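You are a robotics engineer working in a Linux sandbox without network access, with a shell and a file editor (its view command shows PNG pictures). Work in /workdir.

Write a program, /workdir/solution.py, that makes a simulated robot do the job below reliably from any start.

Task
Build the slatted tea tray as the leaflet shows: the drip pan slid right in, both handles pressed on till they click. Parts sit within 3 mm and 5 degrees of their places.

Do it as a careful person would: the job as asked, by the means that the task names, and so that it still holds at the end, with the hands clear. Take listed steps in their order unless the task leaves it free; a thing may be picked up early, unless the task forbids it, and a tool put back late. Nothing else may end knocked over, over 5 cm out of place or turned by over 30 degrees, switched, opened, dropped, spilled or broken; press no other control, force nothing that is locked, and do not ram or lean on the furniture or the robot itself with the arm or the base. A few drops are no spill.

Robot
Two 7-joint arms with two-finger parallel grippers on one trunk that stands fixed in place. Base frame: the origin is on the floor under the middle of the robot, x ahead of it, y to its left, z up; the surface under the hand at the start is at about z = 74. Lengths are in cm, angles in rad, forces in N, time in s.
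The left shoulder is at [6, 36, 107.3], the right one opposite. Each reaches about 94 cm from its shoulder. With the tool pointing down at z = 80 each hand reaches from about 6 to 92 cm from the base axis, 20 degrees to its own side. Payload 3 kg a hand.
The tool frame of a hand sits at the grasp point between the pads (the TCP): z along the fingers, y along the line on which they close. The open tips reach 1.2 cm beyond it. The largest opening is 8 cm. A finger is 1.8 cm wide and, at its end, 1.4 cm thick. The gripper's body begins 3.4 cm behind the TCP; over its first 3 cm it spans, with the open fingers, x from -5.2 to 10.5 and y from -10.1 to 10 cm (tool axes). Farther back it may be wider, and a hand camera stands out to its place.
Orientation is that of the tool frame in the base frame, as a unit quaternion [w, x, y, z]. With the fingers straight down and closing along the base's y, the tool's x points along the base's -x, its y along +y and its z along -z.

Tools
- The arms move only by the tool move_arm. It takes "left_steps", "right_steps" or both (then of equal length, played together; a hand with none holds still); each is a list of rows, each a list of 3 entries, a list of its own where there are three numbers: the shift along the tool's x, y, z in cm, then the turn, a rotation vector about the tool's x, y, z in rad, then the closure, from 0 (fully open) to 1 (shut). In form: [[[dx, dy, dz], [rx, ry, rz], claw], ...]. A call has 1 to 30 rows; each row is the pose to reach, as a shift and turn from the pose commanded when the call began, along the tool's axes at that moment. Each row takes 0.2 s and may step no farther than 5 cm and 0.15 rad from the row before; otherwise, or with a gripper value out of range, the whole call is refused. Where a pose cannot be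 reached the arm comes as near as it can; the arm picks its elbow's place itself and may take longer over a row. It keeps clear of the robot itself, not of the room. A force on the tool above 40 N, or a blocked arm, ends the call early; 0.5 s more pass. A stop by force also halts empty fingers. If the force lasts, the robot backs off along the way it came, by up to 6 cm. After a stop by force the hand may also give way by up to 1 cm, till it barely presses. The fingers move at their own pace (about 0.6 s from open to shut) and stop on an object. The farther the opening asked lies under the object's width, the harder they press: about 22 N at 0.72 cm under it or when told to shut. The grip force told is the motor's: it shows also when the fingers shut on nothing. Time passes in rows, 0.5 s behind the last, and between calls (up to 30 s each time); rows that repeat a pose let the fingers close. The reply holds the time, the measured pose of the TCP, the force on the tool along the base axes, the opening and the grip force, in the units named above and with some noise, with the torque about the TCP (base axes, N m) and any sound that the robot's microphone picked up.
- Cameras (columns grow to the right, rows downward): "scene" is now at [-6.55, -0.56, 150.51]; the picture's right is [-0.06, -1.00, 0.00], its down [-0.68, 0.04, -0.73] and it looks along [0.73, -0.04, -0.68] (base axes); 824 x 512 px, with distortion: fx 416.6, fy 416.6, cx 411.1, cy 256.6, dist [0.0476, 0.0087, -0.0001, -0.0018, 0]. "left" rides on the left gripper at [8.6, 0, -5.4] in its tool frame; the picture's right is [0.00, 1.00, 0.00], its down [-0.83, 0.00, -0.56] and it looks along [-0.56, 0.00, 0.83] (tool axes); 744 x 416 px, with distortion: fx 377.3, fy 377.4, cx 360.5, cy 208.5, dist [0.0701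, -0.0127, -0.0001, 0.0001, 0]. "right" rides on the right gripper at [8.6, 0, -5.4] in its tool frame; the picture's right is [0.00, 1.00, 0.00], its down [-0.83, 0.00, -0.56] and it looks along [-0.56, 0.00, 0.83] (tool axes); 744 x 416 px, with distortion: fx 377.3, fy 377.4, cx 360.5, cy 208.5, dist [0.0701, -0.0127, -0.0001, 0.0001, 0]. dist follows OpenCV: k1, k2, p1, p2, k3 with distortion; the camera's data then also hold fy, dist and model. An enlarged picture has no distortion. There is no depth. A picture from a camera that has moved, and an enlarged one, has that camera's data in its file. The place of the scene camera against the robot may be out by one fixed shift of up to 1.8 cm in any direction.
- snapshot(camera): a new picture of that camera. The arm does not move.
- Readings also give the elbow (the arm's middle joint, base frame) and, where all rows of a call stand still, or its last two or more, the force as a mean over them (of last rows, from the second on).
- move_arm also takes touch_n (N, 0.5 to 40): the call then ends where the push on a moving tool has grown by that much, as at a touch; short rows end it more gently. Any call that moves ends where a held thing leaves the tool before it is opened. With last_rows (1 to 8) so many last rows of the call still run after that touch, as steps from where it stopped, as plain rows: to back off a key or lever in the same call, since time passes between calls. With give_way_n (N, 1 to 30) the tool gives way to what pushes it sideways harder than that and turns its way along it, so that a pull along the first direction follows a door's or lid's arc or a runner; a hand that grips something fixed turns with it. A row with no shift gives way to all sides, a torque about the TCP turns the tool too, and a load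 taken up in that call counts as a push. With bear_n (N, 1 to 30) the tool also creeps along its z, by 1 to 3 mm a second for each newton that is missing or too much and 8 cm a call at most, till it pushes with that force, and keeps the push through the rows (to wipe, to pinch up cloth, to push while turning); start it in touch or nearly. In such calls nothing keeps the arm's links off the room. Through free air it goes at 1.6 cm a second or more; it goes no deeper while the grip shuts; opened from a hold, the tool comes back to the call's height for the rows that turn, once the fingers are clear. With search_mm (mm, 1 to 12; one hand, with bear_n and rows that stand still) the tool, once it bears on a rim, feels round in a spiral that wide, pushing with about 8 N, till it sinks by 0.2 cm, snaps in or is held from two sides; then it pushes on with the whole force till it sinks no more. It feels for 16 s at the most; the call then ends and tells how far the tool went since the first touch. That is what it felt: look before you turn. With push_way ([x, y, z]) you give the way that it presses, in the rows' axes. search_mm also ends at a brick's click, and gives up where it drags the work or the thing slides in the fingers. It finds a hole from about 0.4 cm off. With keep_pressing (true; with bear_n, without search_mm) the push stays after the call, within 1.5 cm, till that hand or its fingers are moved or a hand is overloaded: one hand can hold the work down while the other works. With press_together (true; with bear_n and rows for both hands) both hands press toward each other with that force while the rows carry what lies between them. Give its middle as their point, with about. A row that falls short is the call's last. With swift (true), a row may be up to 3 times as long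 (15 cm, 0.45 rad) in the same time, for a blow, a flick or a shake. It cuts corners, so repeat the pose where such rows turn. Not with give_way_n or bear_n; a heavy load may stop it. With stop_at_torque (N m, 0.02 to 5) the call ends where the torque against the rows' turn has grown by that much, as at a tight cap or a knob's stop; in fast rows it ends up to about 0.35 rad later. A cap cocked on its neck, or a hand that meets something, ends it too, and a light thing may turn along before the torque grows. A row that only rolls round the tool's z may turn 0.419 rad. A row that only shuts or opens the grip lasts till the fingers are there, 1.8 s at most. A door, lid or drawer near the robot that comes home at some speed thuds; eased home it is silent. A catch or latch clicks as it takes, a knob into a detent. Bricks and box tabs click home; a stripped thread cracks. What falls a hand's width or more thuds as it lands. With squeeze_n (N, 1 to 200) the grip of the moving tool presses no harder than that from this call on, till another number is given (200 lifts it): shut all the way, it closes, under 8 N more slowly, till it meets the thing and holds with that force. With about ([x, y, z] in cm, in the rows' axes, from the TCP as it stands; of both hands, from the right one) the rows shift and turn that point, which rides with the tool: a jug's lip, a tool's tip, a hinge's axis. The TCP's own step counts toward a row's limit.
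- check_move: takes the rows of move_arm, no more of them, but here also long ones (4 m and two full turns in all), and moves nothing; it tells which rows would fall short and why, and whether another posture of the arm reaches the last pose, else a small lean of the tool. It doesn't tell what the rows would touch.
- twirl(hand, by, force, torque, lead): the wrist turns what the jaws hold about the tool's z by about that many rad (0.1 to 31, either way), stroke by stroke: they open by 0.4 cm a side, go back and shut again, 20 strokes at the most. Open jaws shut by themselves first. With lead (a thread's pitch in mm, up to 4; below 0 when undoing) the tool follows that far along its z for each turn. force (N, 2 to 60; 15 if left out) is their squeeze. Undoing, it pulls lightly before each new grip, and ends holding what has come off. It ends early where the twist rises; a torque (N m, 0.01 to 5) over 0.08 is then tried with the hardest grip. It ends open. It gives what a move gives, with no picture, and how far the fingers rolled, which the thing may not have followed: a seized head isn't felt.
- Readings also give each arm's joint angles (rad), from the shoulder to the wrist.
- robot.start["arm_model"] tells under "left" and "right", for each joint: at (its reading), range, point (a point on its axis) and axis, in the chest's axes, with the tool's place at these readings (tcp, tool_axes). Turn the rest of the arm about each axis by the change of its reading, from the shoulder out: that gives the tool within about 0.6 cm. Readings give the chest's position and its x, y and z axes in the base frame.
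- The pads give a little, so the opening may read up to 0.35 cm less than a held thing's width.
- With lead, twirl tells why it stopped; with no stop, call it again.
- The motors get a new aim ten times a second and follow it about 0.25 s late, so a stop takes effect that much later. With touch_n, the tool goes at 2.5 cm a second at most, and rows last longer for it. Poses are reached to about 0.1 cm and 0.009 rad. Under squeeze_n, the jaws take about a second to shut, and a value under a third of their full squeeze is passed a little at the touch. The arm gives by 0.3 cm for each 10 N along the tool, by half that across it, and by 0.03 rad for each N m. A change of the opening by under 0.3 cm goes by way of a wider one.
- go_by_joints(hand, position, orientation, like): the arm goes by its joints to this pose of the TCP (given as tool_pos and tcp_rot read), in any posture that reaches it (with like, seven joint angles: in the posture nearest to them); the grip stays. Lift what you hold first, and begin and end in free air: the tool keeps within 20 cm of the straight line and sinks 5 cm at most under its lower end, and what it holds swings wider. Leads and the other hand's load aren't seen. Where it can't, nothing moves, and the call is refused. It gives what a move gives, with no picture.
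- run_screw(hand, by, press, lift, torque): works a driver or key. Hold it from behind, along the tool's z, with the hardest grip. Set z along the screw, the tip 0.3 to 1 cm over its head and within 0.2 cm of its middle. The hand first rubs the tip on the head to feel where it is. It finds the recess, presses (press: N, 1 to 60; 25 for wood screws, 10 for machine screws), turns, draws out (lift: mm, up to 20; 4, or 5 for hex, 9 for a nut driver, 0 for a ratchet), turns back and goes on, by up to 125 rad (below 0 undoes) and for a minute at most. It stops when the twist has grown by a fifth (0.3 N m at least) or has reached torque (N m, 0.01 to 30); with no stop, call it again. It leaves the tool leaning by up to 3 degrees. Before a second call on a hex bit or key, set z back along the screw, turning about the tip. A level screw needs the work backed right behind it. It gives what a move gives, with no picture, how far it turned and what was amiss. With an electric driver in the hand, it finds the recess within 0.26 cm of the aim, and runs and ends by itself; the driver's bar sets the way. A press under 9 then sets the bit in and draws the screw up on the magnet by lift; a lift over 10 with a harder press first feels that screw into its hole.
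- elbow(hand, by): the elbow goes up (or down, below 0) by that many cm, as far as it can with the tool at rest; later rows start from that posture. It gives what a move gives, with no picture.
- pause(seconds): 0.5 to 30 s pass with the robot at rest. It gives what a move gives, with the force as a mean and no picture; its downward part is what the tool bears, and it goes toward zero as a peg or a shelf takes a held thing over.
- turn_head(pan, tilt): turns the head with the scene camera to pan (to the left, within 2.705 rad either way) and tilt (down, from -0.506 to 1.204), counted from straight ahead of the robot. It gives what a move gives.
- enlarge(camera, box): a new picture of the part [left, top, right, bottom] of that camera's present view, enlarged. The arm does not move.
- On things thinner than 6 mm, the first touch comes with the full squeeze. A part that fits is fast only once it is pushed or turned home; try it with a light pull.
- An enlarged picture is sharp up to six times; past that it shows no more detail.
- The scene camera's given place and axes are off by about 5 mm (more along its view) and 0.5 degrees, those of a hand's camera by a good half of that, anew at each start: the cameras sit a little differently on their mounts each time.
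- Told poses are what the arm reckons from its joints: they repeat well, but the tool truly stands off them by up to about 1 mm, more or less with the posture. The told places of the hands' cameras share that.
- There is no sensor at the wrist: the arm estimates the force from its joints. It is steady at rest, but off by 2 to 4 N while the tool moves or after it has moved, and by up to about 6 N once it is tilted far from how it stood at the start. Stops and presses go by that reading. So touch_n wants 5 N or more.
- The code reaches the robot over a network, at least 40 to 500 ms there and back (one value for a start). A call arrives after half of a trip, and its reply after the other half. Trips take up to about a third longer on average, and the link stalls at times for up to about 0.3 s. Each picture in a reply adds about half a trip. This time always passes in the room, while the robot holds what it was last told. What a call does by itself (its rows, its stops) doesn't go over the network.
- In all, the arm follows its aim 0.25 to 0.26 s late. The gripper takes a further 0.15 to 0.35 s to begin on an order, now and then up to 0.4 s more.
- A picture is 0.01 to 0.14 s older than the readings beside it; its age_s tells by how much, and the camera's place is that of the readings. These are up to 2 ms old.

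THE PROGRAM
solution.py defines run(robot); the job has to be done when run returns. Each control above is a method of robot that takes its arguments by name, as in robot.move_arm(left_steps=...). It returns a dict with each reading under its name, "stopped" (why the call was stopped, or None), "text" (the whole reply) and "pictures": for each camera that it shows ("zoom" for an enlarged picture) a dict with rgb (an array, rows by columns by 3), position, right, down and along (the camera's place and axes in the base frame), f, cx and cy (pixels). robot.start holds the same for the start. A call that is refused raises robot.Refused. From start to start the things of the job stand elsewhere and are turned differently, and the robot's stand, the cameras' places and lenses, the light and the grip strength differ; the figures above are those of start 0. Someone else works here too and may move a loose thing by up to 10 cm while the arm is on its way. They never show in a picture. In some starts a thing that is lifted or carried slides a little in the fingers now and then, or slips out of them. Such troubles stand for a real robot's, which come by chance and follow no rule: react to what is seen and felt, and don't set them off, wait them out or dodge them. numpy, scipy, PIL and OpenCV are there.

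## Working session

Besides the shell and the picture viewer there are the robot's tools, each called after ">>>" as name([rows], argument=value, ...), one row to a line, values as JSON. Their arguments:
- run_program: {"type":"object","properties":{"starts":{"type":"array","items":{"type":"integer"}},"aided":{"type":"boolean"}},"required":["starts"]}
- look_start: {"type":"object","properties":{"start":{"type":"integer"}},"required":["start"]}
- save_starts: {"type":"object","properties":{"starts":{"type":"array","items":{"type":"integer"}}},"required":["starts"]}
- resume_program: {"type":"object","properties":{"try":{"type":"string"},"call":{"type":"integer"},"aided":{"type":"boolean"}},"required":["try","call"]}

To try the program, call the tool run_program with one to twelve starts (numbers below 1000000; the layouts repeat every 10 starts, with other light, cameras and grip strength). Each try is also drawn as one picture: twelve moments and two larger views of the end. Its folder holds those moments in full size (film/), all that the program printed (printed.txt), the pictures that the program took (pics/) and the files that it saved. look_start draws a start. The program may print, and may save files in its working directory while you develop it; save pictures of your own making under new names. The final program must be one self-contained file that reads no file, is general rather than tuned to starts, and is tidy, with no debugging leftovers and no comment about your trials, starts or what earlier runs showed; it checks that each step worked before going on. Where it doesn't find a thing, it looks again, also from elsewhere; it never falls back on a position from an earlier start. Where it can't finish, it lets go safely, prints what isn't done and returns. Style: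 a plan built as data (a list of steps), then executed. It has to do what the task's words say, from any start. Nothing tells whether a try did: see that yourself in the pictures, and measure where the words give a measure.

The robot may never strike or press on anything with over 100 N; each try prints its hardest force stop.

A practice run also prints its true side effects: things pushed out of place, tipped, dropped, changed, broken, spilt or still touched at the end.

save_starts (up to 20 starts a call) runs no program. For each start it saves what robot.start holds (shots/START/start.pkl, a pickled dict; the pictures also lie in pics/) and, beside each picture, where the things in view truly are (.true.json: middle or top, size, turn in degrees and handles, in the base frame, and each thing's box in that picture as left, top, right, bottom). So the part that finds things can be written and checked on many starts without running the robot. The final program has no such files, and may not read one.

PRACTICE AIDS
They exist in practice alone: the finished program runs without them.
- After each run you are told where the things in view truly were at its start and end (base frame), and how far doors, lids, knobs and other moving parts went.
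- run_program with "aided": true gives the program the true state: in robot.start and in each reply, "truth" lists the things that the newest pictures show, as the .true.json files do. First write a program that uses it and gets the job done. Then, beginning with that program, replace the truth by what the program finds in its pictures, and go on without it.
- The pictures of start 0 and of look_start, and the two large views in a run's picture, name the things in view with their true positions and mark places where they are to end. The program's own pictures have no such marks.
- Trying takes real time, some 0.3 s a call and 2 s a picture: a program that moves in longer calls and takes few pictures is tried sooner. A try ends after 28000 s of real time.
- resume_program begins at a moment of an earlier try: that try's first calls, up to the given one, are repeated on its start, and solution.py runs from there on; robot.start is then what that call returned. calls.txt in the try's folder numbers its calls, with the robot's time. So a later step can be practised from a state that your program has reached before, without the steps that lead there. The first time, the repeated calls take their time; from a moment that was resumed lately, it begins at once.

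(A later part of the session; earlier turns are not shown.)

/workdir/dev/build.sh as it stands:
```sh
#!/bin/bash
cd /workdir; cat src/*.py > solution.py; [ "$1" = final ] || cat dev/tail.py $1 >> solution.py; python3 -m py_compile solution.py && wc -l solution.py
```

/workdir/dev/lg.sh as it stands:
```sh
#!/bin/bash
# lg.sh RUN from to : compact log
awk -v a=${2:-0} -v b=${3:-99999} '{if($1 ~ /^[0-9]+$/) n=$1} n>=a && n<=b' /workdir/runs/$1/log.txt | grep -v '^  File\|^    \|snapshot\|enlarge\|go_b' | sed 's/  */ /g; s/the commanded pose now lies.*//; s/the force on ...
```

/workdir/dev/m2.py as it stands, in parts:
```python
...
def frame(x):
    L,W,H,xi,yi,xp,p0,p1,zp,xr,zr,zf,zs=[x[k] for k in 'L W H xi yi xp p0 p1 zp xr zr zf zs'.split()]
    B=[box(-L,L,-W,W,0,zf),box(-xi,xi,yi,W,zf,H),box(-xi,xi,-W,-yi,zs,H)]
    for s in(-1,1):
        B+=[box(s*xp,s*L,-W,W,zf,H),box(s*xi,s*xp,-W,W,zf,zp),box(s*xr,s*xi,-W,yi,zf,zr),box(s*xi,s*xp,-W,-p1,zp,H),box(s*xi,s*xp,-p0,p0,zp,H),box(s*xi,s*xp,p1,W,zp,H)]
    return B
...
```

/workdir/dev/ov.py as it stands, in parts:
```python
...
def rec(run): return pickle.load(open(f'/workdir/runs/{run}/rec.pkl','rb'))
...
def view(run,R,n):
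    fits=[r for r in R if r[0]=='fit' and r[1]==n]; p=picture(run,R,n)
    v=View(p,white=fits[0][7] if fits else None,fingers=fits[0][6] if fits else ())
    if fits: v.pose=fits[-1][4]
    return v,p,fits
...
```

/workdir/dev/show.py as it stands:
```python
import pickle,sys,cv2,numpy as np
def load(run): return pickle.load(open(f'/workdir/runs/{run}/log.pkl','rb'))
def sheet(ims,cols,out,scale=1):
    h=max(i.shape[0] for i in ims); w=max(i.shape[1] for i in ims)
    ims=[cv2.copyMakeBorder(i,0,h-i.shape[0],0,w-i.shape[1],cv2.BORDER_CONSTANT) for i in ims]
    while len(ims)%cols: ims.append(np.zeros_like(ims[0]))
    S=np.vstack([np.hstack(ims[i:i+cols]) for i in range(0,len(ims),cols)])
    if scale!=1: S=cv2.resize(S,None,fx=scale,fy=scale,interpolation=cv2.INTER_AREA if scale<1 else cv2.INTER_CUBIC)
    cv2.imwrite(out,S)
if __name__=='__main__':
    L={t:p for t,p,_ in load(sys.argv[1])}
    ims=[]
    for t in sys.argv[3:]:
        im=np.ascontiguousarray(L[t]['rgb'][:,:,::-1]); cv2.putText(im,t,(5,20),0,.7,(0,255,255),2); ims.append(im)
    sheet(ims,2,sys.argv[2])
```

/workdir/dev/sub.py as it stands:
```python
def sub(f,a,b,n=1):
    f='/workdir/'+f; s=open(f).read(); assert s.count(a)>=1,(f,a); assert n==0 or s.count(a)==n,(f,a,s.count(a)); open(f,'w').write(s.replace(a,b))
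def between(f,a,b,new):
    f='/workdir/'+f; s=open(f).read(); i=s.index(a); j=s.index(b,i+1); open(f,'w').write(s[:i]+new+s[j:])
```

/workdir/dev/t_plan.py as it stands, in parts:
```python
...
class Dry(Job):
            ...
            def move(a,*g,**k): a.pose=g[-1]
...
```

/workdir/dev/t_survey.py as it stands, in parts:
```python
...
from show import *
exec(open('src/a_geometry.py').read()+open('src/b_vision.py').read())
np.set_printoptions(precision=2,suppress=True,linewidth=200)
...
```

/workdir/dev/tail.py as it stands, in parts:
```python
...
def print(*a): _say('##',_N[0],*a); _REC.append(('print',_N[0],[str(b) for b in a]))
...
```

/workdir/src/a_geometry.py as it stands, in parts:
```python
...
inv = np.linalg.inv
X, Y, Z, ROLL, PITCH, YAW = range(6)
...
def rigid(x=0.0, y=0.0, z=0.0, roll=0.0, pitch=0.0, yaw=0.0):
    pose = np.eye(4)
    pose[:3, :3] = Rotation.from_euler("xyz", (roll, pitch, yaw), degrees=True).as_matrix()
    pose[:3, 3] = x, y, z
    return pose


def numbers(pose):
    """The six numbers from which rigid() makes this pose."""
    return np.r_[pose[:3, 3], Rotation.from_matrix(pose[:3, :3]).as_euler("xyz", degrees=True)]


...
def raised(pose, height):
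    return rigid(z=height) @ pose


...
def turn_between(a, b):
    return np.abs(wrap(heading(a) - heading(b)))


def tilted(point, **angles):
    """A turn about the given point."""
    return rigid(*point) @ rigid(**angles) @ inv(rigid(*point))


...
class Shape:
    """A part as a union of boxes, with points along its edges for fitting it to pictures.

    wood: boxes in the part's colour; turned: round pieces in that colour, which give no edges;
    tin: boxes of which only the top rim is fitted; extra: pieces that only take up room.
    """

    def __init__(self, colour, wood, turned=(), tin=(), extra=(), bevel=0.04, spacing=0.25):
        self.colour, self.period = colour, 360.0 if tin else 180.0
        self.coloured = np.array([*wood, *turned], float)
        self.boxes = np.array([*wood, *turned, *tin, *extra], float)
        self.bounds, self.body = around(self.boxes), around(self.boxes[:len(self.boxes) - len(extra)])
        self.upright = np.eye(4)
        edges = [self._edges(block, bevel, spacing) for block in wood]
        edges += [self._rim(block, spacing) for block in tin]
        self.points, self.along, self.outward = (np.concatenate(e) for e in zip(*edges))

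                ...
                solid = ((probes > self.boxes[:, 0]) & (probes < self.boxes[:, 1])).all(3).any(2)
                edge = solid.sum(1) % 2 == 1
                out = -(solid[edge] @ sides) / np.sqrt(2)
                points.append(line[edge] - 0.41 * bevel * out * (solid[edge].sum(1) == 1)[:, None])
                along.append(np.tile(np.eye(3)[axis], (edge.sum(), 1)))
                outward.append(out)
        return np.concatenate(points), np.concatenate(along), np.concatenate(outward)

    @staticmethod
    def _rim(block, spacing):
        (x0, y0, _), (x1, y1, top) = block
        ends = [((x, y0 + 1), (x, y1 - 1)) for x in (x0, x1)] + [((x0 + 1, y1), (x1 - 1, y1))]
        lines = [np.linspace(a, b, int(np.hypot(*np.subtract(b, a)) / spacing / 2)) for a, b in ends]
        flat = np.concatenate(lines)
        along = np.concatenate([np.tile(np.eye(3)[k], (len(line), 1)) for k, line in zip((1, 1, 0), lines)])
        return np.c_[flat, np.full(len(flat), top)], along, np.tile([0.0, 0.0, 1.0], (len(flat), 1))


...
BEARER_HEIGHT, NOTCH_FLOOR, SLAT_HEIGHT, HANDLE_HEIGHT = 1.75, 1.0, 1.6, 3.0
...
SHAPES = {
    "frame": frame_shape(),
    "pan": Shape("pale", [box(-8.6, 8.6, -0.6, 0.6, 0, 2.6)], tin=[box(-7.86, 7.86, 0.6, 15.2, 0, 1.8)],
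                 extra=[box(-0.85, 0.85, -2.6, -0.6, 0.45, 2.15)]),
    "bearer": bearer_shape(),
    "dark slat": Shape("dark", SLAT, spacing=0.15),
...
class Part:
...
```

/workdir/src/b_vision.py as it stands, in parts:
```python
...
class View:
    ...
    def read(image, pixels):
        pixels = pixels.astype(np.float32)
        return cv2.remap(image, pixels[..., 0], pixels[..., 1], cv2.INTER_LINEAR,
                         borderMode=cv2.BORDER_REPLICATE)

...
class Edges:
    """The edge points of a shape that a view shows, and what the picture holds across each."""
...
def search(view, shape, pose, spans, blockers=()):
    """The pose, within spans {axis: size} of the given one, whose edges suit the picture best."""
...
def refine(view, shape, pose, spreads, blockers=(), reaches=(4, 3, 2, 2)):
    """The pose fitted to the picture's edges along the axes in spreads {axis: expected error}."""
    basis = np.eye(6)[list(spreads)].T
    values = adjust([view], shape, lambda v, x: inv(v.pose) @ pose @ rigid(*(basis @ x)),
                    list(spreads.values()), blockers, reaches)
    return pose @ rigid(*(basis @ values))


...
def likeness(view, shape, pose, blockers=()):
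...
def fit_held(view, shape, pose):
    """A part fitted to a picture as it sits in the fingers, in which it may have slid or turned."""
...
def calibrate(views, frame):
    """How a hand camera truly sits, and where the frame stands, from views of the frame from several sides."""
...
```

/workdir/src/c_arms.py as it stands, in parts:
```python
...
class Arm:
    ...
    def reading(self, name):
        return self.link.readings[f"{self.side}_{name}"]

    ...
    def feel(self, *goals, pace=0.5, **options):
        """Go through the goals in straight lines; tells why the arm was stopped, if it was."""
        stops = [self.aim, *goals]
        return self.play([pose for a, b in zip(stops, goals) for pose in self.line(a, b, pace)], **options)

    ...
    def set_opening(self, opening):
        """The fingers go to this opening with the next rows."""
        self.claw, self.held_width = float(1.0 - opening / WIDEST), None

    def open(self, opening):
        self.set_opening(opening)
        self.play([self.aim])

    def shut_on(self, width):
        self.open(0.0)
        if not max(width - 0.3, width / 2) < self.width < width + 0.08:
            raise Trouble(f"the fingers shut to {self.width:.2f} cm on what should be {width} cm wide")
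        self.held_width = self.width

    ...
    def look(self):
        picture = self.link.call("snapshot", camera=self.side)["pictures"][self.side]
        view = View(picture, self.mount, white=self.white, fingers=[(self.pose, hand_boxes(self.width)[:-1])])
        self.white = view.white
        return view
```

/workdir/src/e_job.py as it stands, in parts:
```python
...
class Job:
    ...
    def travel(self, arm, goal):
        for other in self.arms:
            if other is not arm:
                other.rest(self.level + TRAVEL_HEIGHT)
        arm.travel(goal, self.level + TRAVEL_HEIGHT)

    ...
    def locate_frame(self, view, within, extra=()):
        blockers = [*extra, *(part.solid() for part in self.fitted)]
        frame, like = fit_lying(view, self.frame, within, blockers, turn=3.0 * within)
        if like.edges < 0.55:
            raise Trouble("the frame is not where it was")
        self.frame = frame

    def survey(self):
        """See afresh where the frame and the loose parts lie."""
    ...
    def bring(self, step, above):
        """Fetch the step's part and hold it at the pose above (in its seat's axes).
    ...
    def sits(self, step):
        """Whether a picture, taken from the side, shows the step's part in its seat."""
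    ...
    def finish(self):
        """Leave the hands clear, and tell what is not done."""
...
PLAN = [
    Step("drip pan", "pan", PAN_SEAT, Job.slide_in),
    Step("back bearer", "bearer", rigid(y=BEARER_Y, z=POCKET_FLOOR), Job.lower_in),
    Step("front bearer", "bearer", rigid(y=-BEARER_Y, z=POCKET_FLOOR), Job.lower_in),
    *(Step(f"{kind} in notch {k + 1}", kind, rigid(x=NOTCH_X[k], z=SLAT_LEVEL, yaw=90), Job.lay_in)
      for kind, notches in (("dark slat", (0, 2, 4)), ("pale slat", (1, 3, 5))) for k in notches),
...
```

```bash
cd /workdir && python3 - <<'E'
import sys; sys.path.insert(0,'/workdir/dev')
from sub import sub
f='src/a_geometry.py'
sub(f,"""    wood: boxes in the part's colour; turned: round pieces in that colour, which give no edges;
""","""    wood: boxes in the part's colour; turned: round posts in that colour, of which only the foot is fitted;
""")
sub(f,"""        edges += [self._rim(block, spacing) for block in tin]
""","""        edges += [self._foot(block, spacing) for block in turned] + [self._rim(block, spacing) for block in tin]
""")
sub(f,"""    @staticmethod
    def _rim(block, spacing):""","""    @staticmethod
    def _foot(block, spacing):
        radius = np.ptp(block[:, X]) / 2
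        angles = np.arange(0.0, 2 * np.pi, spacing / radius / 2)
        out, along = (np.c_[np.cos(a), np.sin(a), 0 * a] for a in (angles, angles + np.pi / 2))
        return (*block.mean(0)[:2], block[0, Z]) + radius * out, along, (out - (0, 0, 1)) / np.sqrt(2)

    @staticmethod
    def _rim(block, spacing):""")
E
cat > dev/t_held.py <<'E'
# held handles: refit and draw
import sys; sys.path.insert(0,'dev')
from ov import *
import re
L="012_start20:294 012_start20:308 012_start23:259 012_start23:272 012_start28:280 012_start28:293 015_start40:306 015_start40:319 015_start44:296 015_start44:309 015_start45:293 015_start45:306".split()
ims=[]
for t in L:
    run,n=t.split(':');n=int(n);R=rec(run);v,p,fits=view(run,R,n);hand=v.fingers[0][0]
    nom=hand@rigid(z=-2.9); pose,m=fit_held(v,SHAPES['handle'],nom); print(t,numbers(inv(nom)@pose),round(float(m),2))
    im=cv2.resize((255*(p['rgb'][:,:,::-1]/255.)**.7).astype(np.uint8),None,fx=3,fy=3,interpolation=cv2.INTER_CUBIC)
    for u,w in Edges(v,SHAPES['handle'],inv(v.pose)@pose,()).pixels: cv2.circle(im,(int(3*u+1.5),int(3*w+1.5)),1,(0,255,0),-1)
    c=int(v.centre[0]*3);ims.append(im[570:1080,c-160:c+160])
sheet(ims[::2]+ims[9:10]+ims[7:8],4,'/workdir/pics/a.png',1.0)
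E
python3 dev/t_held.py
```

```text
012_start20:294 [ 0.03  0.11  0.23 -0.06 -0.11  0.13] 0.87
012_start20:308 [-0.16  0.12  0.24 -0.26 -1.86 -0.72] 0.87
012_start23:259 [-0.02  0.06  0.07 -0.14 -0.83 -0.16] 0.85
012_start23:272 [ 0.04  0.02  0.14  0.08 -1.21  0.33] 0.87
012_start28:280 [ 0.01  0.1   0.11 -0.   -0.13 -0.16] 0.9
012_start28:293 [-0.    0.08  0.14 -0.21 -0.33 -0.38] 0.87
015_start40:306 [-0.07  0.04  0.17 -0.53  0.14 -0.56] 0.85
015_start40:319 [-0.02  0.01  0.17 -0.27  1.66  0.01] 0.84
015_start44:296 [-0.17  0.07  0.03 -0.2  -0.61 -0.54] 0.87
015_start44:309 [-0.15  0.07  0.1   0.27  0.98  0.05] 0.87
015_start45:293 [ 0.12  0.1   0.22  0.29 -0.48  0.62] 0.87
015_start45:306 [-0.06  0.05  0.16  0.01 -0.76 -0.13] 0.86
```

View /workdir/pics/a.png

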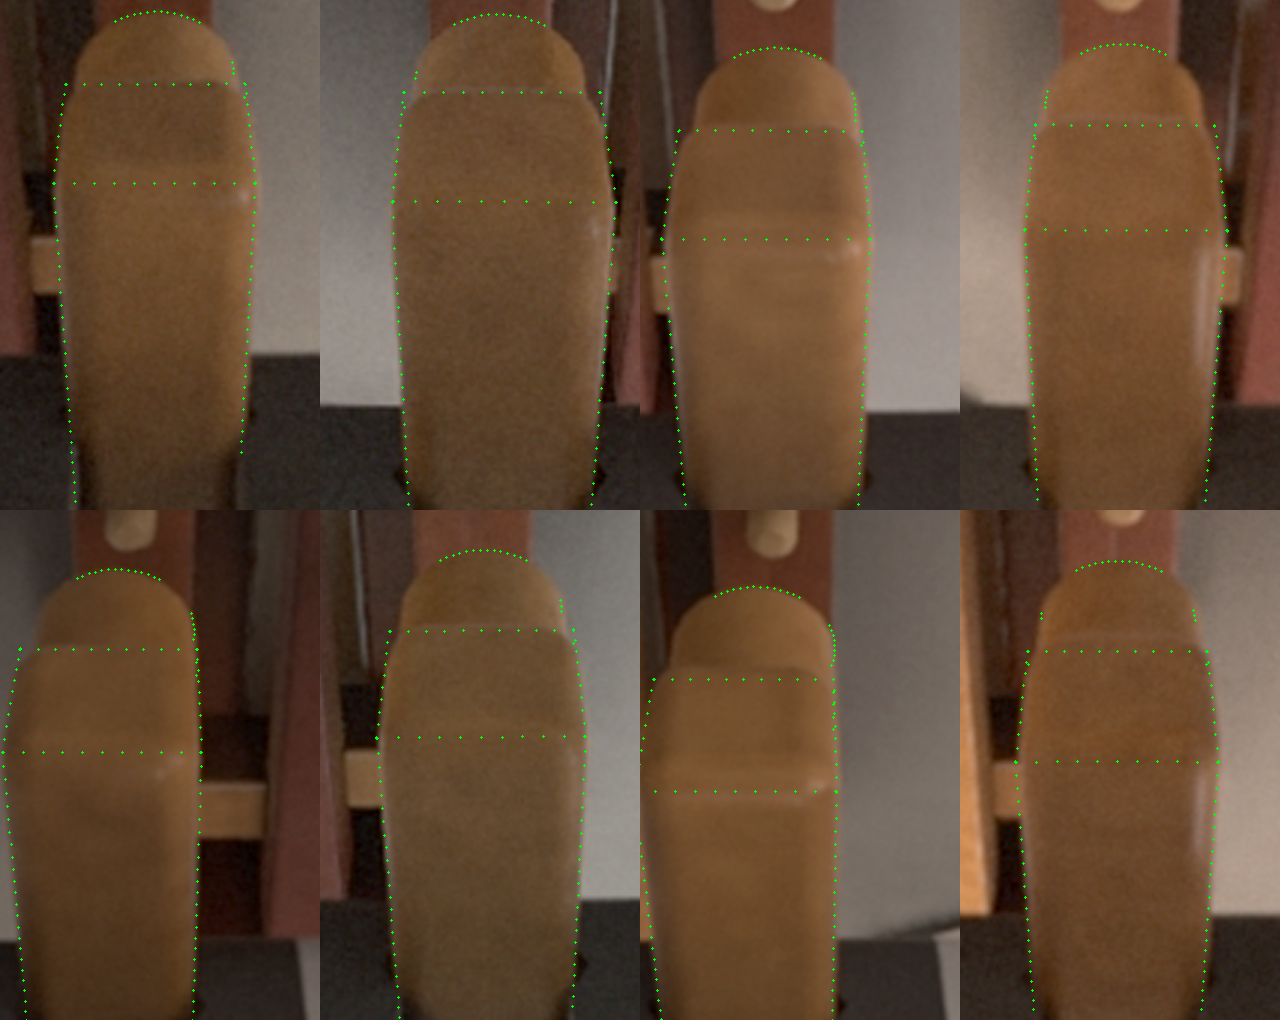

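```bash
cd /workdir && grep -n "front bearer\|bearings" runs/015_start45/log.txt | cut -c1-200; python3 - <<'E'
import sys; sys.path.insert(0,'/workdir/dev')
from sub import sub,between
f='src/b_vision.py'
between(f,"def fit_held(view, shape, pose):","def calibrate(views, frame):",'''def fit_held(view, shape, pose):
    """A part fitted to a picture as it sits in the fingers, and how well it suits there."""
    pose = refine(view, shape, pose, {X: 0.2, Y: 0.1, Z: 0.12, ROLL: 0.3, PITCH: 0.6, YAW: 0.3}, reaches=(14, 9, 5, 3, 2))
    return pose, likeness(view, shape, pose).edges


''')
E
cat dev/sub.py; grep -n "def fit_held" -A8 src/b_vision.py; python3 dev/t_held.py
cat > dev/res.py <<'E'
# python3 dev/res.py RUN call > header for a resumed job: _job(robot)
import sys,re,pickle,numpy as np
run,n=sys.argv[1],int(sys.argv[2]);L=open(f'/workdir/runs/{run}/log.txt').read()
b=[l for l in L.split('\n') if 'bearings' in l][-1];v=[[float(x) for x in m.split()] for m in re.findall(r'\[([^\]]*)\]',b)]
R=pickle.load(open(f'/workdir/runs/{run}/rec.pkl','rb'));S=[r for r in R if r[0]=='state' and r[1]<=n][-1][2]
fr=[r for r in R if r[0]=='fit' and r[2]=='frame' and r[1]<=n][-1][3]
print(f'''
def _job(robot,done):
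    job=Job(robot,PLAN); job.level={float(S['level'])}; job.scene_shift={tuple(map(float,S['shift']))}
    job.right.mount=np.array({S['mount'].tolist()}); job.left.mount=rigid(*{v[1]})
    job.frame=Part('frame',np.array({fr.tolist()})); job.done=PLAN[:done]; job.checked=job.frame.pose
    job.right.white,job.left.white=[np.array(w,np.float32) for w in {[w.tolist() for w in S['whites']]}]
    return job
''')
E
```

```text
54:   bearings level 74.13 mount [-0.04  0.1   0.07 -0.04  0.11  0.12] [-0.14  0.12  0.41 -0.01  0.17 -0.24] shift [ 0.52 -0.07 -2.51] frame [  80.31  -16.08   74.13    0.      0.   -176.82]
204:## 140 moving: front bearer [ 0.02  0.   -0.08  0.    0.35  0.01] 0.94
def sub(f,a,b,n=1):
    f='/workdir/'+f; s=open(f).read(); assert s.count(a)>=1,(f,a); assert n==0 or s.count(a)==n,(f,a,s.count(a)); open(f,'w').write(s.replace(a,b))
def between(f,a,b,new):
    f='/workdir/'+f; s=open(f).read(); i=s.index(a); j=s.index(b,i+1); open(f,'w').write(s[:i]+new+s[j:])
231:def fit_held(view, shape, pose):
232-    """A part fitted to a picture as it sits in the fingers, and how well it suits there."""
233-    pose = refine(view, shape, pose, {X: 0.2, Y: 0.1, Z: 0.12, ROLL: 0.3, PITCH: 0.6, YAW: 0.3}, reaches=(14, 9, 5, 3, 2))
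234-    return pose, likeness(view, shape, pose).edges
235-
236-
237-def calibrate(views, frame):
238-    """How a hand camera truly sits, and where the frame stands, from views of the frame from several sides."""
239-    marks, spreads = corners(frame.shape.body), np.array([0.4] * 6 + [0.6, 0.6, 1.0])
012_start20:294 [0.02 0.11 0.22 0.   0.26 0.08] 0.86
012_start20:308 [-0.18  0.15  0.15 -0.11  0.27 -0.2 ] 0.87
012_start23:259 [-0.03  0.07  0.05 -0.02 -0.25 -0.09] 0.88
012_start23:272 [ 0.02  0.01  0.11  0.02 -0.28  0.18] 0.88
012_start28:280 [ 0.    0.11  0.1  -0.01  0.1  -0.06] 0.89
012_start28:293 [-0.01  0.09  0.13 -0.03 -0.1  -0.19] 0.85
015_start40:306 [-0.05  0.08  0.15 -0.11 -0.06 -0.18] 0.87
015_start40:319 [ 0.02  0.02  0.19 -0.05 -0.14 -0.04] 0.8
015_start44:296 [-0.17  0.08  0.02 -0.08 -0.34 -0.36] 0.85
015_start44:309 [-0.12  0.06  0.09  0.1   0.31  0.  ] 0.88
015_start45:293 [ 0.11  0.06  0.21 -0.01 -0.26  0.11] 0.82
015_start45:306 [-0.05  0.05  0.11 -0.03  0.04  0.03] 0.87
```

```bash
cd /workdir && python3 - <<'E'
import sys; sys.path.insert(0,'/workdir/dev')
from sub import sub,between
f='src/b_vision.py'
between(f,"def fit_held(view, shape, pose):","def calibrate(views, frame):",'''def fit_held(view, shape, pose):
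    """A part fitted to a picture as it sits in the fingers, in which it may have slid, and how well it suits."""
    spreads = {X: 0.2, Y: 0.1, Z: 0.12, ROLL: 0.3, PITCH: 0.6, YAW: 0.3}
    best, merit = pose, 0.0
    for x, z, pitch in itertools.product((0.0, -0.7, 0.7), (0.0, -0.7), (0.0, -6.0, 6.0)):
        toll = 0.05 * np.count_nonzero((x, z, pitch))
        if merit < 0.95 - toll:
            fit = refine(view, shape, pose @ tilted((0, 0, 1.2), pitch=pitch) @ rigid(x=x, z=z), spreads,
                         reaches=(14, 9, 5, 3, 2))
            best, merit = max((best, merit), (fit, likeness(view, shape, fit).edges - toll), key=lambda pair: pair[1])
    return best, merit


''')
E
cat > /tmp/t.py <<'E'
import sys; sys.path.insert(0,'dev')
from ov import *
import re,time
D={}
for f in sorted(glob.glob('/workdir/runs/01[25]_start*/log.txt')):
    run=f.split('/')[-2];L=open(f).read().split('\n');R=None
    for i,l in enumerate(L):
        if 'moving: held' in l:
            R=R or rec(run);kind=re.search(r'fit \d+ ([a-z ]+) \[',L[i-1]).group(1); old=rigid(*[float(x) for x in re.search(r'\[(.*)\]',l).group(1).split()]);n=int(l.split()[1])
            v,p,fits=view(run,R,n);nom=[x for x in fits if x[2]==kind][-1][3]@inv(old)
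            pose,m=fit_held(v,SHAPES[kind],nom);row=[np.r_[numbers(inv(nom)@pose),m]]
            for d in (rigid(z=.5),rigid(x=.8),tilted((0,0,1.2),pitch=4.)):
                p2,m2=fit_held(v,SHAPES[kind],nom@d);row.append(np.r_[numbers(inv(pose)@p2),m2])
            D.setdefault(kind,[]).append(row)
for k,r in D.items():
    r=np.array(r);print(k,len(r),'\n  max|.|',abs(r[:,0,:6]).max(0),'sd',r[:,0,:6].std(0),'min merit',r[:,0,6].min())
    for j in (1,2,3): print('  test',j,'err90',np.percentile(abs(r[:,j,:6]),90,axis=0),'max',abs(r[:,j,:6]).max(0),'merit',np.percentile(r[:,j,6],[0,50]))
E
time python3 /tmp/t.py
```

```text
bearer 18 
  max|.| [0.17 0.2  0.16 0.11 0.69 0.25] sd [0.06 0.1  0.07 0.05 0.22 0.11] min merit 0.8587238788604736
  test 1 err90 [0.06 0.01 0.15 0.02 0.23 0.04] max [0.17 0.05 0.37 0.05 4.97 0.21] merit [0.71 0.85]
  test 2 err90 [0.01 0.   0.   0.02 0.09 0.02] max [0.1  0.   0.04 0.03 0.4  0.04] merit [0.71 0.84]
  test 3 err90 [0.08 0.01 0.04 0.05 1.77 0.08] max [0.15 0.01 0.07 0.13 2.32 0.1 ] merit [0.81 0.84]
dark slat 28 
  max|.| [0.19 0.18 0.29 0.25 0.66 0.27] sd [0.09 0.07 0.08 0.09 0.26 0.12] min merit 0.8918861746788025
  test 1 err90 [0.16 0.01 0.24 0.07 0.71 0.16] max [0.43 0.02 0.3  0.19 0.79 0.23] merit [0.87 0.93]
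  test 2 err90 [0.62 0.01 0.04 0.09 0.66 0.07] max [0.97 0.02 0.23 0.13 1.02 0.28] merit [0.84 0.89]
  test 3 err90 [0.16 0.02 0.24 0.07 3.78 0.25] max [0.18 0.02 0.34 0.11 4.05 0.29] merit [0.85 0.94]
pale slat 24 
  max|.| [0.2  0.16 0.17 0.23 0.81 0.3 ] sd [0.09 0.05 0.07 0.09 0.36 0.12] min merit 0.9256943464279175
  test 1 err90 [0.04 0.02 0.19 0.09 0.76 0.12] max [0.06 0.02 0.24 0.12 1.1  0.15] merit [0.91 0.98]
  test 2 err90 [0.   0.   0.   0.   0.08 0.02] max [0.03 0.   0.03 0.04 0.66 0.02] merit [0.88 0.93]
  test 3 err90 [0.09 0.02 0.23 0.05 3.93 0.22] max [0.14 0.07 0.69 0.08 4.75 0.52] merit [0.82 0.95]
handle 12 
  max|.| [0.18 0.16 0.22 0.11 0.53 0.36] sd [0.08 0.04 0.06 0.06 0.25 0.15] min merit 0.8012575507164001
  test 1 err90 [0.08 0.01 0.14 0.05 0.43 0.12] max [0.13 0.01 0.2  0.07 0.46 0.18] merit [0.79 0.85]
  test 2 err90 [0.09 0.   0.16 0.06 0.3  0.05] max [0.18 0.01 0.29 0.08 0.52 0.07] merit [0.76 0.82]
  test 3 err90 [0.07 0.01 0.12 0.06 3.73 0.14] max [0.08 0.01 0.12 0.06 3.93 0.15] merit [0.81 0.85]
pan 7 
  max|.| [0.05 0.11 0.99 0.04 1.06 0.28] sd [0.02 0.06 0.36 0.03 0.39 0.16] min merit 0.9836065769195557
  test 1 err90 [0.02 0.01 0.08 0.02 0.45 0.07] max [0.02 0.01 0.12 0.02 0.48 0.1 ] merit [0.95 1.  ]
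  test 2 err90 [0.81 0.01 0.01 0.   0.18 0.07] max [0.82 0.02 0.02 0.   0.35 0.15] merit [0.98 1.  ]
  test 3 err90 [0.13 0.02 0.22 0.02 3.75 0.19] max [0.2  0.02 0.31 0.02 4.16 0.21] merit [0.92 0.95]
real	0m41.756s
user	0m36.554s
sys	0m0.234s
```

```bash
cd /workdir && python3 dev/res.py 015_start45 140 > dev/x_slat.py && cat >> dev/x_slat.py <<'E'
def _run(robot):
    job=_job(robot,3); job.survey(); arm=job.right; step=PLAN[4]
    seat,held=job.bring(step,rigid(x=-1.0,z=5.5))
    for mode,dy,dyaw in [('new',0,0),('new',.14,0),('new',-.14,0),('new',.22,0),('new',-.22,0),('new',.32,0),('new',-.32,0),('new',0,1.2),('new',.12,-1.2),('new',-.15,1.8),('new',.1,0),('new',-.1,0),('new',.18,0),('new',-.18,0),('old',.18,0),('old',-.18,0),('old',.14,0),('old',-.14,0)]:
        off=seat@rigid(y=dy,yaw=dyaw)
        def at(x,y,z,pitch=0.0): return off@rigid(x,y,SLAT_HEIGHT+z)@tilted((-6.7,0,0),pitch=pitch)@held
        arm.move(at(0.25,0,2.0,-3.5),at(0.25,0,0.5,-3.5),pace=1.0)
        arm.move(at(0.25,0,-0.4,-3.5),at(-0.12,0,-0.4,-3.5),at(-0.12,0,-0.55),pace=0.15)
        ws=[]; miss=numbers(inv(at(-0.12,0,-0.55))@arm.pose)
        if mode=='old':
            arm.open(1.65); arm.move(*(at(-0.12,y,-0.5) for y in (0.4,-0.4,0.5,-0.5,0.0)),pace=0.25)
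        else:
            for y in (0,.15,-.15,.3,-.3,.45,-.45):
                if y: arm.move(at(-0.06,y,-0.55),pace=0.15)
                arm.open(1.6); arm.move(*(at(-0.06,y+j,-0.55) for j in (.2,-.2,0)),pace=0.15); arm.open(0.0); ws.append(arm.width)
                if arm.width<0.5: break
        ok=job.sits(step); print(mode,dy,dyaw,'miss',miss[[1,2,5]],ws,ok)
        seat=job.frame.pose@step.seat@rigid(yaw=180*(turn_between(seat,job.frame.pose@step.seat)>90)); held=rigid(z=1.9)
        if not ok:
            arm.set_opening(3.0); job.travel(arm,raised(seat@held,3)); arm.move(raised(seat@held,0.98),pace=0.3); arm.open(0.); w=arm.width; arm.open(1.6); arm.open(0.); print('  unwedge',w,arm.width,job.sits(step))
        arm.set_opening(2.6); job.travel(arm,raised(seat@held,3)); arm.move(seat@held,pace=0.6); arm.shut_on(1.3); arm.move(raised(seat@held,3.6),pace=1.0)
    job.finish()
E
dev/build.sh dev/x_slat.py
```

```text
1666 solution.py
```

>>> resume_program(try="015_start45", call=140)

```text
start 45: the program ran to its end; ended at 434 s after 93 calls; force stops 0; side effects: tt slat2 is still touched; picture: runs/016_start45/film.png
truly, at the start (base frame, cm): tea tray frame middle [80.3, -16.2, 77.1], turned -177.0 degrees; drip pan middle [85.5, -44.2, 75.3], turned -162.0 degrees; notched bearer middle [59.9, -31.3, 74.9], turned -85.0 degrees; notched bearer middle [77.2, -30.2, 74.9], turned 3.0 degrees; dark slat middle [84.6, -1.4, 74.8], turned -62.0 degrees; pale slat middle [70.6, 4.9, 74.8], turned 3.0 degrees; dark slat middle [80.8, 13.6, 74.8], turned -115.0 degrees; pale slat middle [63.9, 10.3, 74.8], turned -159.0 degrees; dark slat middle [93.1, 22.1, 74.8], turned -111.0 degrees; pale slat middle [75.6, 25.9, 74.8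], turned -99.0 degrees; tray handle middle [61.5, 1.1, 75.5], turned -88.0 degrees; tray handle middle [60.5, -11.9, 75.5], turned 30.0 degrees; needle case middle [58.0, 45.5, 72.9], turned -85.0 degrees; wax tin middle [66.0, 46.5, 73.0], turned -90.0 degrees; reel middle [75.0, 47.0, 73.2], turned -90.0 degrees
truly, at the end (base frame, cm): tea tray frame middle [75.3, -27.1, 77.1], turned -70.0 degrees; drip pan middle [73.1, -27.9, 75.8], turned -70.0 degrees; notched bearer middle [79.2, -25.6, 77.5], turned -70.0 degrees; notched bearer middle [71.4, -28.5, 77.5], turned 110.0 degrees; dark slat middle [84.6, -1.4, 74.8], turned -62.0 degrees; pale slat middle [70.6, 4.9, 74.8], turned 3.0 degrees; dark slat middle [74.8, -25.7, 78.7], turned -70.0 degrees; pale slat middle [63.9, 10.3, 74.8], turned -159.0 degrees; dark slat middle [93.1, 22.1, 74.8], turned -111.0 degrees; pale slat middle [75.6, 25.9, 74.8], turned -99.0 degrees; tray handle middle [61.5, 1.1, 75.5], turned -88.0 degrees; tray handle middle [60.5, -11.9, 75.5], turned 30.0 degrees; tray leaflet middle [103.9, -4.6, 87.3], turned -89.0 degrees
truly, parts that move: kit box inner wall turns from 90 (shut) to 0 (open) degrees: -0 at the start, -0 to -0 on the way, -0 at the end
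EXC Trouble('the fingers shut to 1.79 cm on what should be 1.3 cm wide') at call 93
34 new 0 0 miss [ 0.01  0.   -0.17] [0.0] True
46 new 0.14 0 miss [-0.02  0.02  0.12] [0.0] True
58 new -0.14 0 miss [0.   0.   0.32] [0.0] True
70 new 0.22 0 miss [0.02 0.02 0.09] [0.0] True
82 new -0.22 0 miss [0.03 0.06 0.11] [0.0] False
90   unwedge 0.0 0.0 False
```

```bash
cd /workdir && ls runs | tail -3 && dev/lg.sh 016_start45 60 93 170 | grep -v "fit .* frame"; python3 - <<'E'
import sys; sys.path.insert(0,'dev')
from ov import *
R=rec('016_start45'); print([r[1] for r in R if r[0]=='call' and r[4].get('pictures')])
E
```

```text
015_start48
015_start49
016_start45
60 r move 6 [ 74.84 -25.34 79.64 -0.25 -0.07 20.51] w 2.57 F [0.5, 0.8, -0.6] t 385.7 
61 r move 1 [ 74.83 -25.34 79.59 -0.25 -0.07 20.51] w 1.25 F [-1.5, 0.8, -0.1] t 387.0 
62 r move 4 [ 74.8 -25.45 83.26 0.04 0.23 19.92] w 1.25 F [-1.8, 0.3, -1.5] t 388.5 
63 r move 3 [ 74.82 -25.14 82.1 -0.08 -3.71 20.28] w 1.25 F [-1.8, -0.5, 0.3] t 389.7 
64 r move 13 [ 74.62 -25.2 80.7 0.07 -0.25 20.39] w 1.25 F [-0.7, 0.8, -1.0] t 392.9 
65 r move 1 [ 74.61 -25.19 80.7 0.07 -0.25 20.39] w 1.64 F [-1.2, 0.4, -1.5] t 394.3 
66 r move 7 [ 74.73 -25.27 80.73 0.07 -0.25 20.39] w 1.64 F [-1.4, 0.0, -1.0] t 396.3 
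67 r move 1 [ 74.66 -25.25 80.72 0.27 0.19 20.39] w 0.0 F [-0.8, 0.3, -1.4] t 397.5 
68 r move 2 [ 74.69 -25.24 84.61 0.27 0.19 20.39] w 0.0 F [-0.5, 0.3, -1.4] t 398.5 
69 r move 4 [ 73.59 -32.91 91.58 0.08 -0.24 14.59] w 8.0 F [-1.1, 1.3, -1.9] t 399.9 
 fit 70 dark slat [ 74.7 -25.36 77.69 -0. -0.09 20.35] [0.91 0.46 0.27] 265
## 70 moving: dark slat in notch 3 [ 0. 0.06 -0.04 0. -0.09 0.06] 0.91
## 70 new 0.22 0 miss [0.02 0.02 0.09] [0.0] True
71 r move 5 [ 74.67 -25.44 82.62 -0.09 0.13 20.04] w 2.61 F [-1.0, 0.3, -0.9] t 402.2 
72 r move 5 [ 74.76 -25.43 79.6 -0.09 0.13 20.04] w 2.61 F [-1.9, 1.3, -0.9] t 403.9 
73 r move 1 [ 74.76 -25.42 79.6 -0.09 0.13 20.28] w 1.25 F [-1.9, 0.4, -1.3] t 405.1 
74 r move 4 [ 74.75 -25.4 83.26 -0.09 0.13 20.28] w 1.25 F [-0.8, 0.1, -0.6] t 406.5 
75 r move 3 [ 74.9 -25.59 82.14 0.07 -3.51 20.28] w 1.25 F [-0.8, 0.3, -0.3] t 407.7 
76 r move 14 [ 74.74 -25.62 80.74 -0.17 -0.32 20.39] w 1.25 F [-0.3, 0.9, -0.2] t 411.1 
77 r move 1 [ 74.71 -25.67 80.73 0. 0. 20.39] w 1.64 F [-0.7, 0.4, -0.9] t 412.4 
78 r move 7 [ 74.73 -25.67 80.72 0. 0. 20.39] w 1.64 F [-1.0, 0.6, -0.8] t 414.5 
79 r move 1 [ 74.74 -25.66 80.79 0. 0. 20.39] w 0.0 F [-3.1, -0.4, 1.8] t 415.5 
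80 r move 2 [ 74.7 -25.69 84.61 0. 0. 20.39] w 0.0 F [-0.8, 1.3, -1.8] t 416.5 
81 r move 4 [ 73.55 -32.91 91.57 0.24 0.08 15.06] w 8.0 F [-0.9, 0.3, -0.7] t 417.9 
 fit 82 dark slat [ 74.73 -25.74 77.84 0. -1.17 19.81] [0.4 0.44 0.44] 268
## 82 moving: dark slat in notch 3 [-0.09 -0.06 0.11 -0. -1.17 -0.44] 0.4
## 82 new -0.22 0 miss [0.03 0.06 0.11] [0.0] False
83 r move 5 [ 74.86 -25.59 82.6 -0.07 0.25 20.04] w 3.0 F [-0.9, -0.4, 0.1] t 420.0 
84 r move 7 [ 74.77 -25.64 80.58 0.04 0.23 19.92] w 3.0 F [-1.8, -0.4, -1.6] t 422.1 
85 r move 1 [ 74.82 -25.62 80.77 -0.13 -0.09 20.39] w 0.0 F [-2.7, 1.2, 2.5] t 423.3 
86 r move 1 [ 74.83 -25.61 80.59 -0.13 -0.09 20.39] w 1.6 F [-1.2, 0.2, -1.1] t 424.5 
87 r move 1 [ 74.85 -25.6 80.76 -0.15 -0.21 20.39] w 0.0 F [-0.6, 0.6, 3.9] t 425.7 
88 r move 2 [ 74.73 -25.67 84.63 -0.15 -0.21 20.39] w 0.0 F [-1.8, 0.9, -0.2] t 426.9 
89 r move 4 [ 73.53 -33.12 91.5 0.1 -0.13 14.59] w 8.0 F [-1.3, 0.2, 0.1] t 428.4 
 fit 90 dark slat [ 74.7 -25.84 77.9 -0. -0.67 19.81] [0.4 0.68 0.21] 270
## 90 moving: dark slat in notch 3 [-0.14 -0.08 0.17 0. -0.67 -0.44] 0.4
## 90 unwedge 0.0 0.0 False
91 r move 5 [ 74.81 -25.72 82.68 0.02 0.11 20.04] w 2.57 F [-0.2, -0.1, -0.5] t 430.5 
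92 r move 6 [ 74.81 -25.66 79.58 0.02 0.11 20.04] w 2.57 F [-0.6, 0.2, -0.1] t 432.4 
93 r move 1 [ 74.81 -25.66 79.57 0.02 0.11 20.51] w 1.79 F [-0.9, -0.5, -0.6] t 433.7 
Traceback (most recent call last):
<run_path>.Trouble: the fingers shut to 1.79 cm on what should be 1.3 cm wide

[5, 6, 9, 18, 21, 26, 34, 46, 58, 70, 82, 90]
```

```bash
cd /workdir && python3 dev/res.py 015_start45 140 > dev/x_slat.py && cat >> dev/x_slat.py <<'E'
def _run(robot):
    job=_job(robot,3); job.survey(); arm=job.right
    seat,held=job.bring(PLAN[4],rigid(x=-1.0,z=5.5)); flip=turn_between(seat,job.frame.pose@PLAN[4].seat)>90
    held=rigid(*held[:2,3],1.9); print('held',numbers(held),flip)
    for step in (PLAN[4],PLAN[3],PLAN[8]):
        seat=job.frame.pose@step.seat@rigid(yaw=180*flip)
        def at(x,y,z,pitch=0.0): return seat@rigid(x,y,z)@tilted((-6.7,0,0),pitch=pitch)@held
        arm.move(at(0.25,0,3.6,-3.5),at(0.25,0,2.1,-3.5),pace=1.0)
        arm.move(at(0.25,0,1.2,-3.5),at(-0.12,0,1.2,-3.5),at(-0.06,0,1.05),pace=0.15)
        out=[]
        for y in (0,.07,-.07,.14,-.14,.21,-.21,.28,-.28,0):
            arm.move(at(-0.06,y,1.05),pace=0.15); a=numbers(inv(at(0,0,0))@arm.pose)
            s=arm.feel(at(-0.06,y,0.15),pace=0.12,touch_n=6.0); b=numbers(inv(at(0,0,0))@arm.pose)
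            out.append('%.2f(%.2f):%s%.2f F%.0f'%(y,a[1],'S' if s else '',b[2],arm.reading('force')[2]))
            arm.move(at(-0.06,y,1.05),pace=0.3)
        print(step.name,*out,sep=' | ') if 0 else print(step.name,' | '.join(out))
        arm.move(at(0,0,3.6),pace=0.6); v=arm.look(); p,m=fit_held(v,SHAPES['dark slat'],arm.pose@inv(held)); job.locate_frame(v,0.8,[(p,SHAPES['dark slat'].boxes)])
        print('held now',numbers(held@inv(arm.pose)@p),numbers(job.frame.pose))
E
dev/build.sh dev/x_slat.py
```

```text
1662 solution.py
```

>>> resume_program(try="015_start45", call=140)

```text
start 45: the program ran to its end; ended at 484 s after 128 calls; force stops 0; side effects: tt slat2 is still touched; picture: runs/017_start45/film.png
truly, at the start (base frame, cm): tea tray frame middle [80.3, -16.2, 77.1], turned -177.0 degrees; drip pan middle [85.5, -44.2, 75.3], turned -162.0 degrees; notched bearer middle [59.9, -31.3, 74.9], turned -85.0 degrees; notched bearer middle [77.2, -30.2, 74.9], turned 3.0 degrees; dark slat middle [84.6, -1.4, 74.8], turned -62.0 degrees; pale slat middle [70.6, 4.9, 74.8], turned 3.0 degrees; dark slat middle [80.8, 13.6, 74.8], turned -115.0 degrees; pale slat middle [63.9, 10.3, 74.8], turned -159.0 degrees; dark slat middle [93.1, 22.1, 74.8], turned -111.0 degrees; pale slat middle [75.6, 25.9, 74.8], turned -99.0 degrees; tray handle middle [61.5, 1.1, 75.5], turned -88.0 degrees; tray handle middle [60.5, -11.9, 75.5], turned 30.0 degrees; needle case middle [58.0, 45.5, 72.9], turned -85.0 degrees; wax tin middle [66.0, 46.5, 73.0], turned -90.0 degrees; reel middle [75.0, 47.0, 73.2], turned -90.0 degrees
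truly, at the end (base frame, cm): tea tray frame middle [75.3, -26.7, 77.1], turned -70.0 degrees; drip pan middle [73.2, -27.5, 75.8], turned -70.0 degrees; notched bearer middle [79.3, -25.2, 77.5], turned -70.0 degrees; notched bearer middle [71.4, -28.1, 77.5], turned 110.0 degrees; dark slat middle [84.6, -1.4, 74.8], turned -62.0 degrees; pale slat middle [70.6, 4.9, 74.8], turned 3.0 degrees; dark slat middle [77.7, -33.4, 82.0], turned -70.0 degrees; pale slat middle [63.9, 10.3, 74.8], turned -159.0 degrees; dark slat middle [93.1, 22.1, 74.8], turned -111.0 degrees; pale slat middle [75.6, 25.9, 74.8], turned -99.0 degrees; tray handle middle [61.5, 1.1, 75.5], turned -88.0 degrees; tray handle middle [60.5, -11.9, 75.5], turned 30.0 degrees; tray leaflet middle [103.9, -4.6, 87.3], turned -89.0 degrees
truly, parts that move: kit box inner wall turns from 90 (shut) to 0 (open) degrees: -0 at the start, -0 to -0 on the way, -0 at the end
26 held [ 0.07 -0.11  1.9   0.    0.    0.  ] False
58 dark slat in notch 3 0.00(-0.00):0.16 F-1 | 0.07(0.07):0.16 F-1 | -0.07(-0.05):0.18 F-0 | 0.14(0.16):0.17 F-1 | -0.14(-0.13):0.13 F-1 | 0.21(0.17):0.16 F0 | -0.21(-0.21):S0.71 F-1 | 0.28(0.29):0.21 F0 | -0.28(-0.19):S0.73 F0 | 0.00(-0.01):0.16 F-1
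60 held now [ 0.05 -0.05 -0.06  0.03 -0.32  0.07] [ 75.39 -26.63  74.13   0.     0.   -69.83]
92 dark slat in notch 1 0.00(-0.00):0.11 F-1 | 0.07(0.05):0.15 F-1 | -0.07(-0.05):0.19 F-0 | 0.14(0.13):S0.92 F-0 | -0.14(-0.16):0.14 F0 | 0.21(0.17):S0.89 F-1 | -0.21(-0.26):0.16 F0 | 0.28(0.25):S0.89 F-1 | -0.28(-0.30):S0.64 F1 | 0.00(-0.02):S0.91 F-0
94 held now [ 0.03 -0.03 -0.07  0.01  0.22  0.02] [ 75.39 -26.74  74.13   0.     0.   -69.87]
126 pale slat in notch 6 0.00(-0.03):S0.89 F-1 | 0.07(0.07):S0.88 F-1 | -0.07(-0.05):S0.90 F-0 | 0.14(0.19):0.14 F-2 | -0.14(-0.14):S0.89 F-0 | 0.21(0.16):0.22 F0 | -0.21(-0.17):S0.91 F-1 | 0.28(0.29):0.14 F-0 | -0.28(-0.28):S0.91 F0 | 0.00(0.04):S0.91 F-0
128 held now [-0.01 -0.06 -0.02  0.01 -0.17 -0.07] [ 75.35 -26.64  74.13   0.     0.   -69.96]
```

```bash
cd /workdir && cat > /tmp/t.py <<'E'
import sys; sys.path.insert(0,'dev')
from ov import *
import re
for f in sorted(glob.glob('/workdir/runs/01[25]_start*/log.txt')):
    run=f.split('/')[-2];R=rec(run);L=open(f).read();m=re.search(r'\n(\d+) enlarge scene\n\s+bearings',L)
    st=[r[1] for r in R if r[0]=='state'];n0=st[0] if st else 1e9
    sc=[(r[1],*r[8]) for r in R if r[0]=='fit' and r[2]=='frame' and not len(r[6])];hd=[(r[1],*r[8]) for r in R if r[0]=='fit' and r[2]=='frame' and len(r[6])]
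    def best(rows):
        d={}
        for n,e,o,en,c in rows:
            if e+o>sum(d.get(n,(0,0))[:2]): d[n]=(e,o,c)
        return d
    sc,hd=best(sc),best(hd);ks=sorted(sc);kh=sorted(hd)
    a=np.array([sc[k] for k in ks if k>=n0] or [[9,9,9]]);b=np.array([hd[k] for k in kh if k>=n0] or [[9,9,9]]);c=np.array([hd[k] for k in kh if k<n0])
    lo=[r for r in R if r[0]=='fit' and r[2]!='frame' and len(r[6])]
    print(run,'scene0',np.round(sc[ks[0]][:2],2),'hand0',np.round(hd[kh[0]][:2],2),'cal min',c[:,0].min().round(2),'| scene min',a[:,:2].min(0),a[:,:2].sum(1).min().round(2),'hand min',b[:,:2].min(0),b[:,:2].sum(1).min().round(2))
E
python3 /tmp/t.py; grep -h "sides" runs/015_*/log.txt | python3 -c "
import sys,collections,numpy as np
D=collections.defaultdict(list)
for l in sys.stdin:
    d=eval(l.split('sides')[1]);k=[x for x in d if isinstance(x,str)][0];D[k].append((d[k],d[k]-d.get(90,0),d[k]-d.get(180,0)))
for k,v in D.items(): v=np.array(v);v=v[v[:,0]>.9];print(k,len(v),'min',v.min(0).round(2),'med',np.median(v,0).round(2))"
```

```text
012_start20 scene0 [0.8  0.94] hand0 [0.86 0.93] cal min 0.85 | scene min [0.86 0.92] 1.81 hand min [0.74 0.58] 1.35
012_start22 scene0 [0.75 0.93] hand0 [0.94 0.97] cal min 0.77 | scene min [0.88 0.86] 1.75 hand min [0.78 0.82] 1.63
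012_start23 scene0 [0.85 0.97] hand0 [0.92 0.91] cal min 0.84 | scene min [0.88 0.96] 1.87 hand min [0.77 0.78] 1.6
012_start25 scene0 [0.68 0.92] hand0 [0.86 0.91] cal min 0.84 | scene min [0.92 0.99] 1.9 hand min [0.74 0.75] 1.49
012_start27 scene0 [0.89 0.93] hand0 [0.92 0.99] cal min 0.8 | scene min [0.85 0.91] 1.76 hand min [0.75 0.84] 1.59
012_start28 scene0 [0.81 0.93] hand0 [0.76 0.82] cal min 0.76 | scene min [0.88 0.93] 1.83 hand min [0.7  0.63] 1.33
015_start40 scene0 [0.57 0.76] hand0 [0.9 0.9] cal min 0.86 | scene min [0.85 0.94] 1.81 hand min [0.75 0.39] 1.2
015_start41 scene0 [0.9  0.96] hand0 [0.54 0.63] cal min 0.51 | scene min [9 9] 18 hand min [9 9] 18
015_start42 scene0 [0.59 0.91] hand0 [0.53 0.83] cal min 0.51 | scene min [9 9] 18 hand min [9 9] 18
015_start43 scene0 [0.6  0.76] hand0 [0.51 0.63] cal min 0.49 | scene min [9 9] 18 hand min [9 9] 18
015_start44 scene0 [0.63 0.82] hand0 [0.87 0.96] cal min 0.83 | scene min [0.84 0.8 ] 1.64 hand min [0.84 0.77] 1.61
015_start45 scene0 [0.56 0.61] hand0 [0.95 0.91] cal min 0.86 | scene min [0.92 0.98] 1.9 hand min [0.73 0.47] 1.2
015_start46 scene0 [0.87 0.96] hand0 [0.88 0.97] cal min 0.8 | scene min [0.81 0.92] 1.74 hand min [0.82 0.75] 1.61
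015_start47 scene0 [0.89 0.94] hand0 [0.92 0.98] cal min 0.81 | scene min [0.85 0.96] 1.81 hand min [0.82 0.78] 1.67
015_start48 scene0 [0.62 0.72] hand0 [0.9  0.87] cal min 0.86 | scene min [0.86 0.93] 1.82 hand min [0.77 0.3 ] 1.07
015_start49 scene0 [0.58 0.63] hand0 [0.89 0.93] cal min 0.84 | scene min [9 9] 18 hand min [9 9] 18Traceback (most recent call last):
  File "<string>", line 5, in <module>
    d=eval(l.split('sides')[1]);k=[x for x in d if isinstance(x,str)][0];D[k].append((d[k],d[k]-d.get(90,0),d[k]-d.get(180,0)))
  File "<string>", line 1
    ; the commanded pose is now the measured one the right tool went since the first touch: [-0.25, -0.24, -0.92] heard: snap
    ^
SyntaxError: invalid syntax
```

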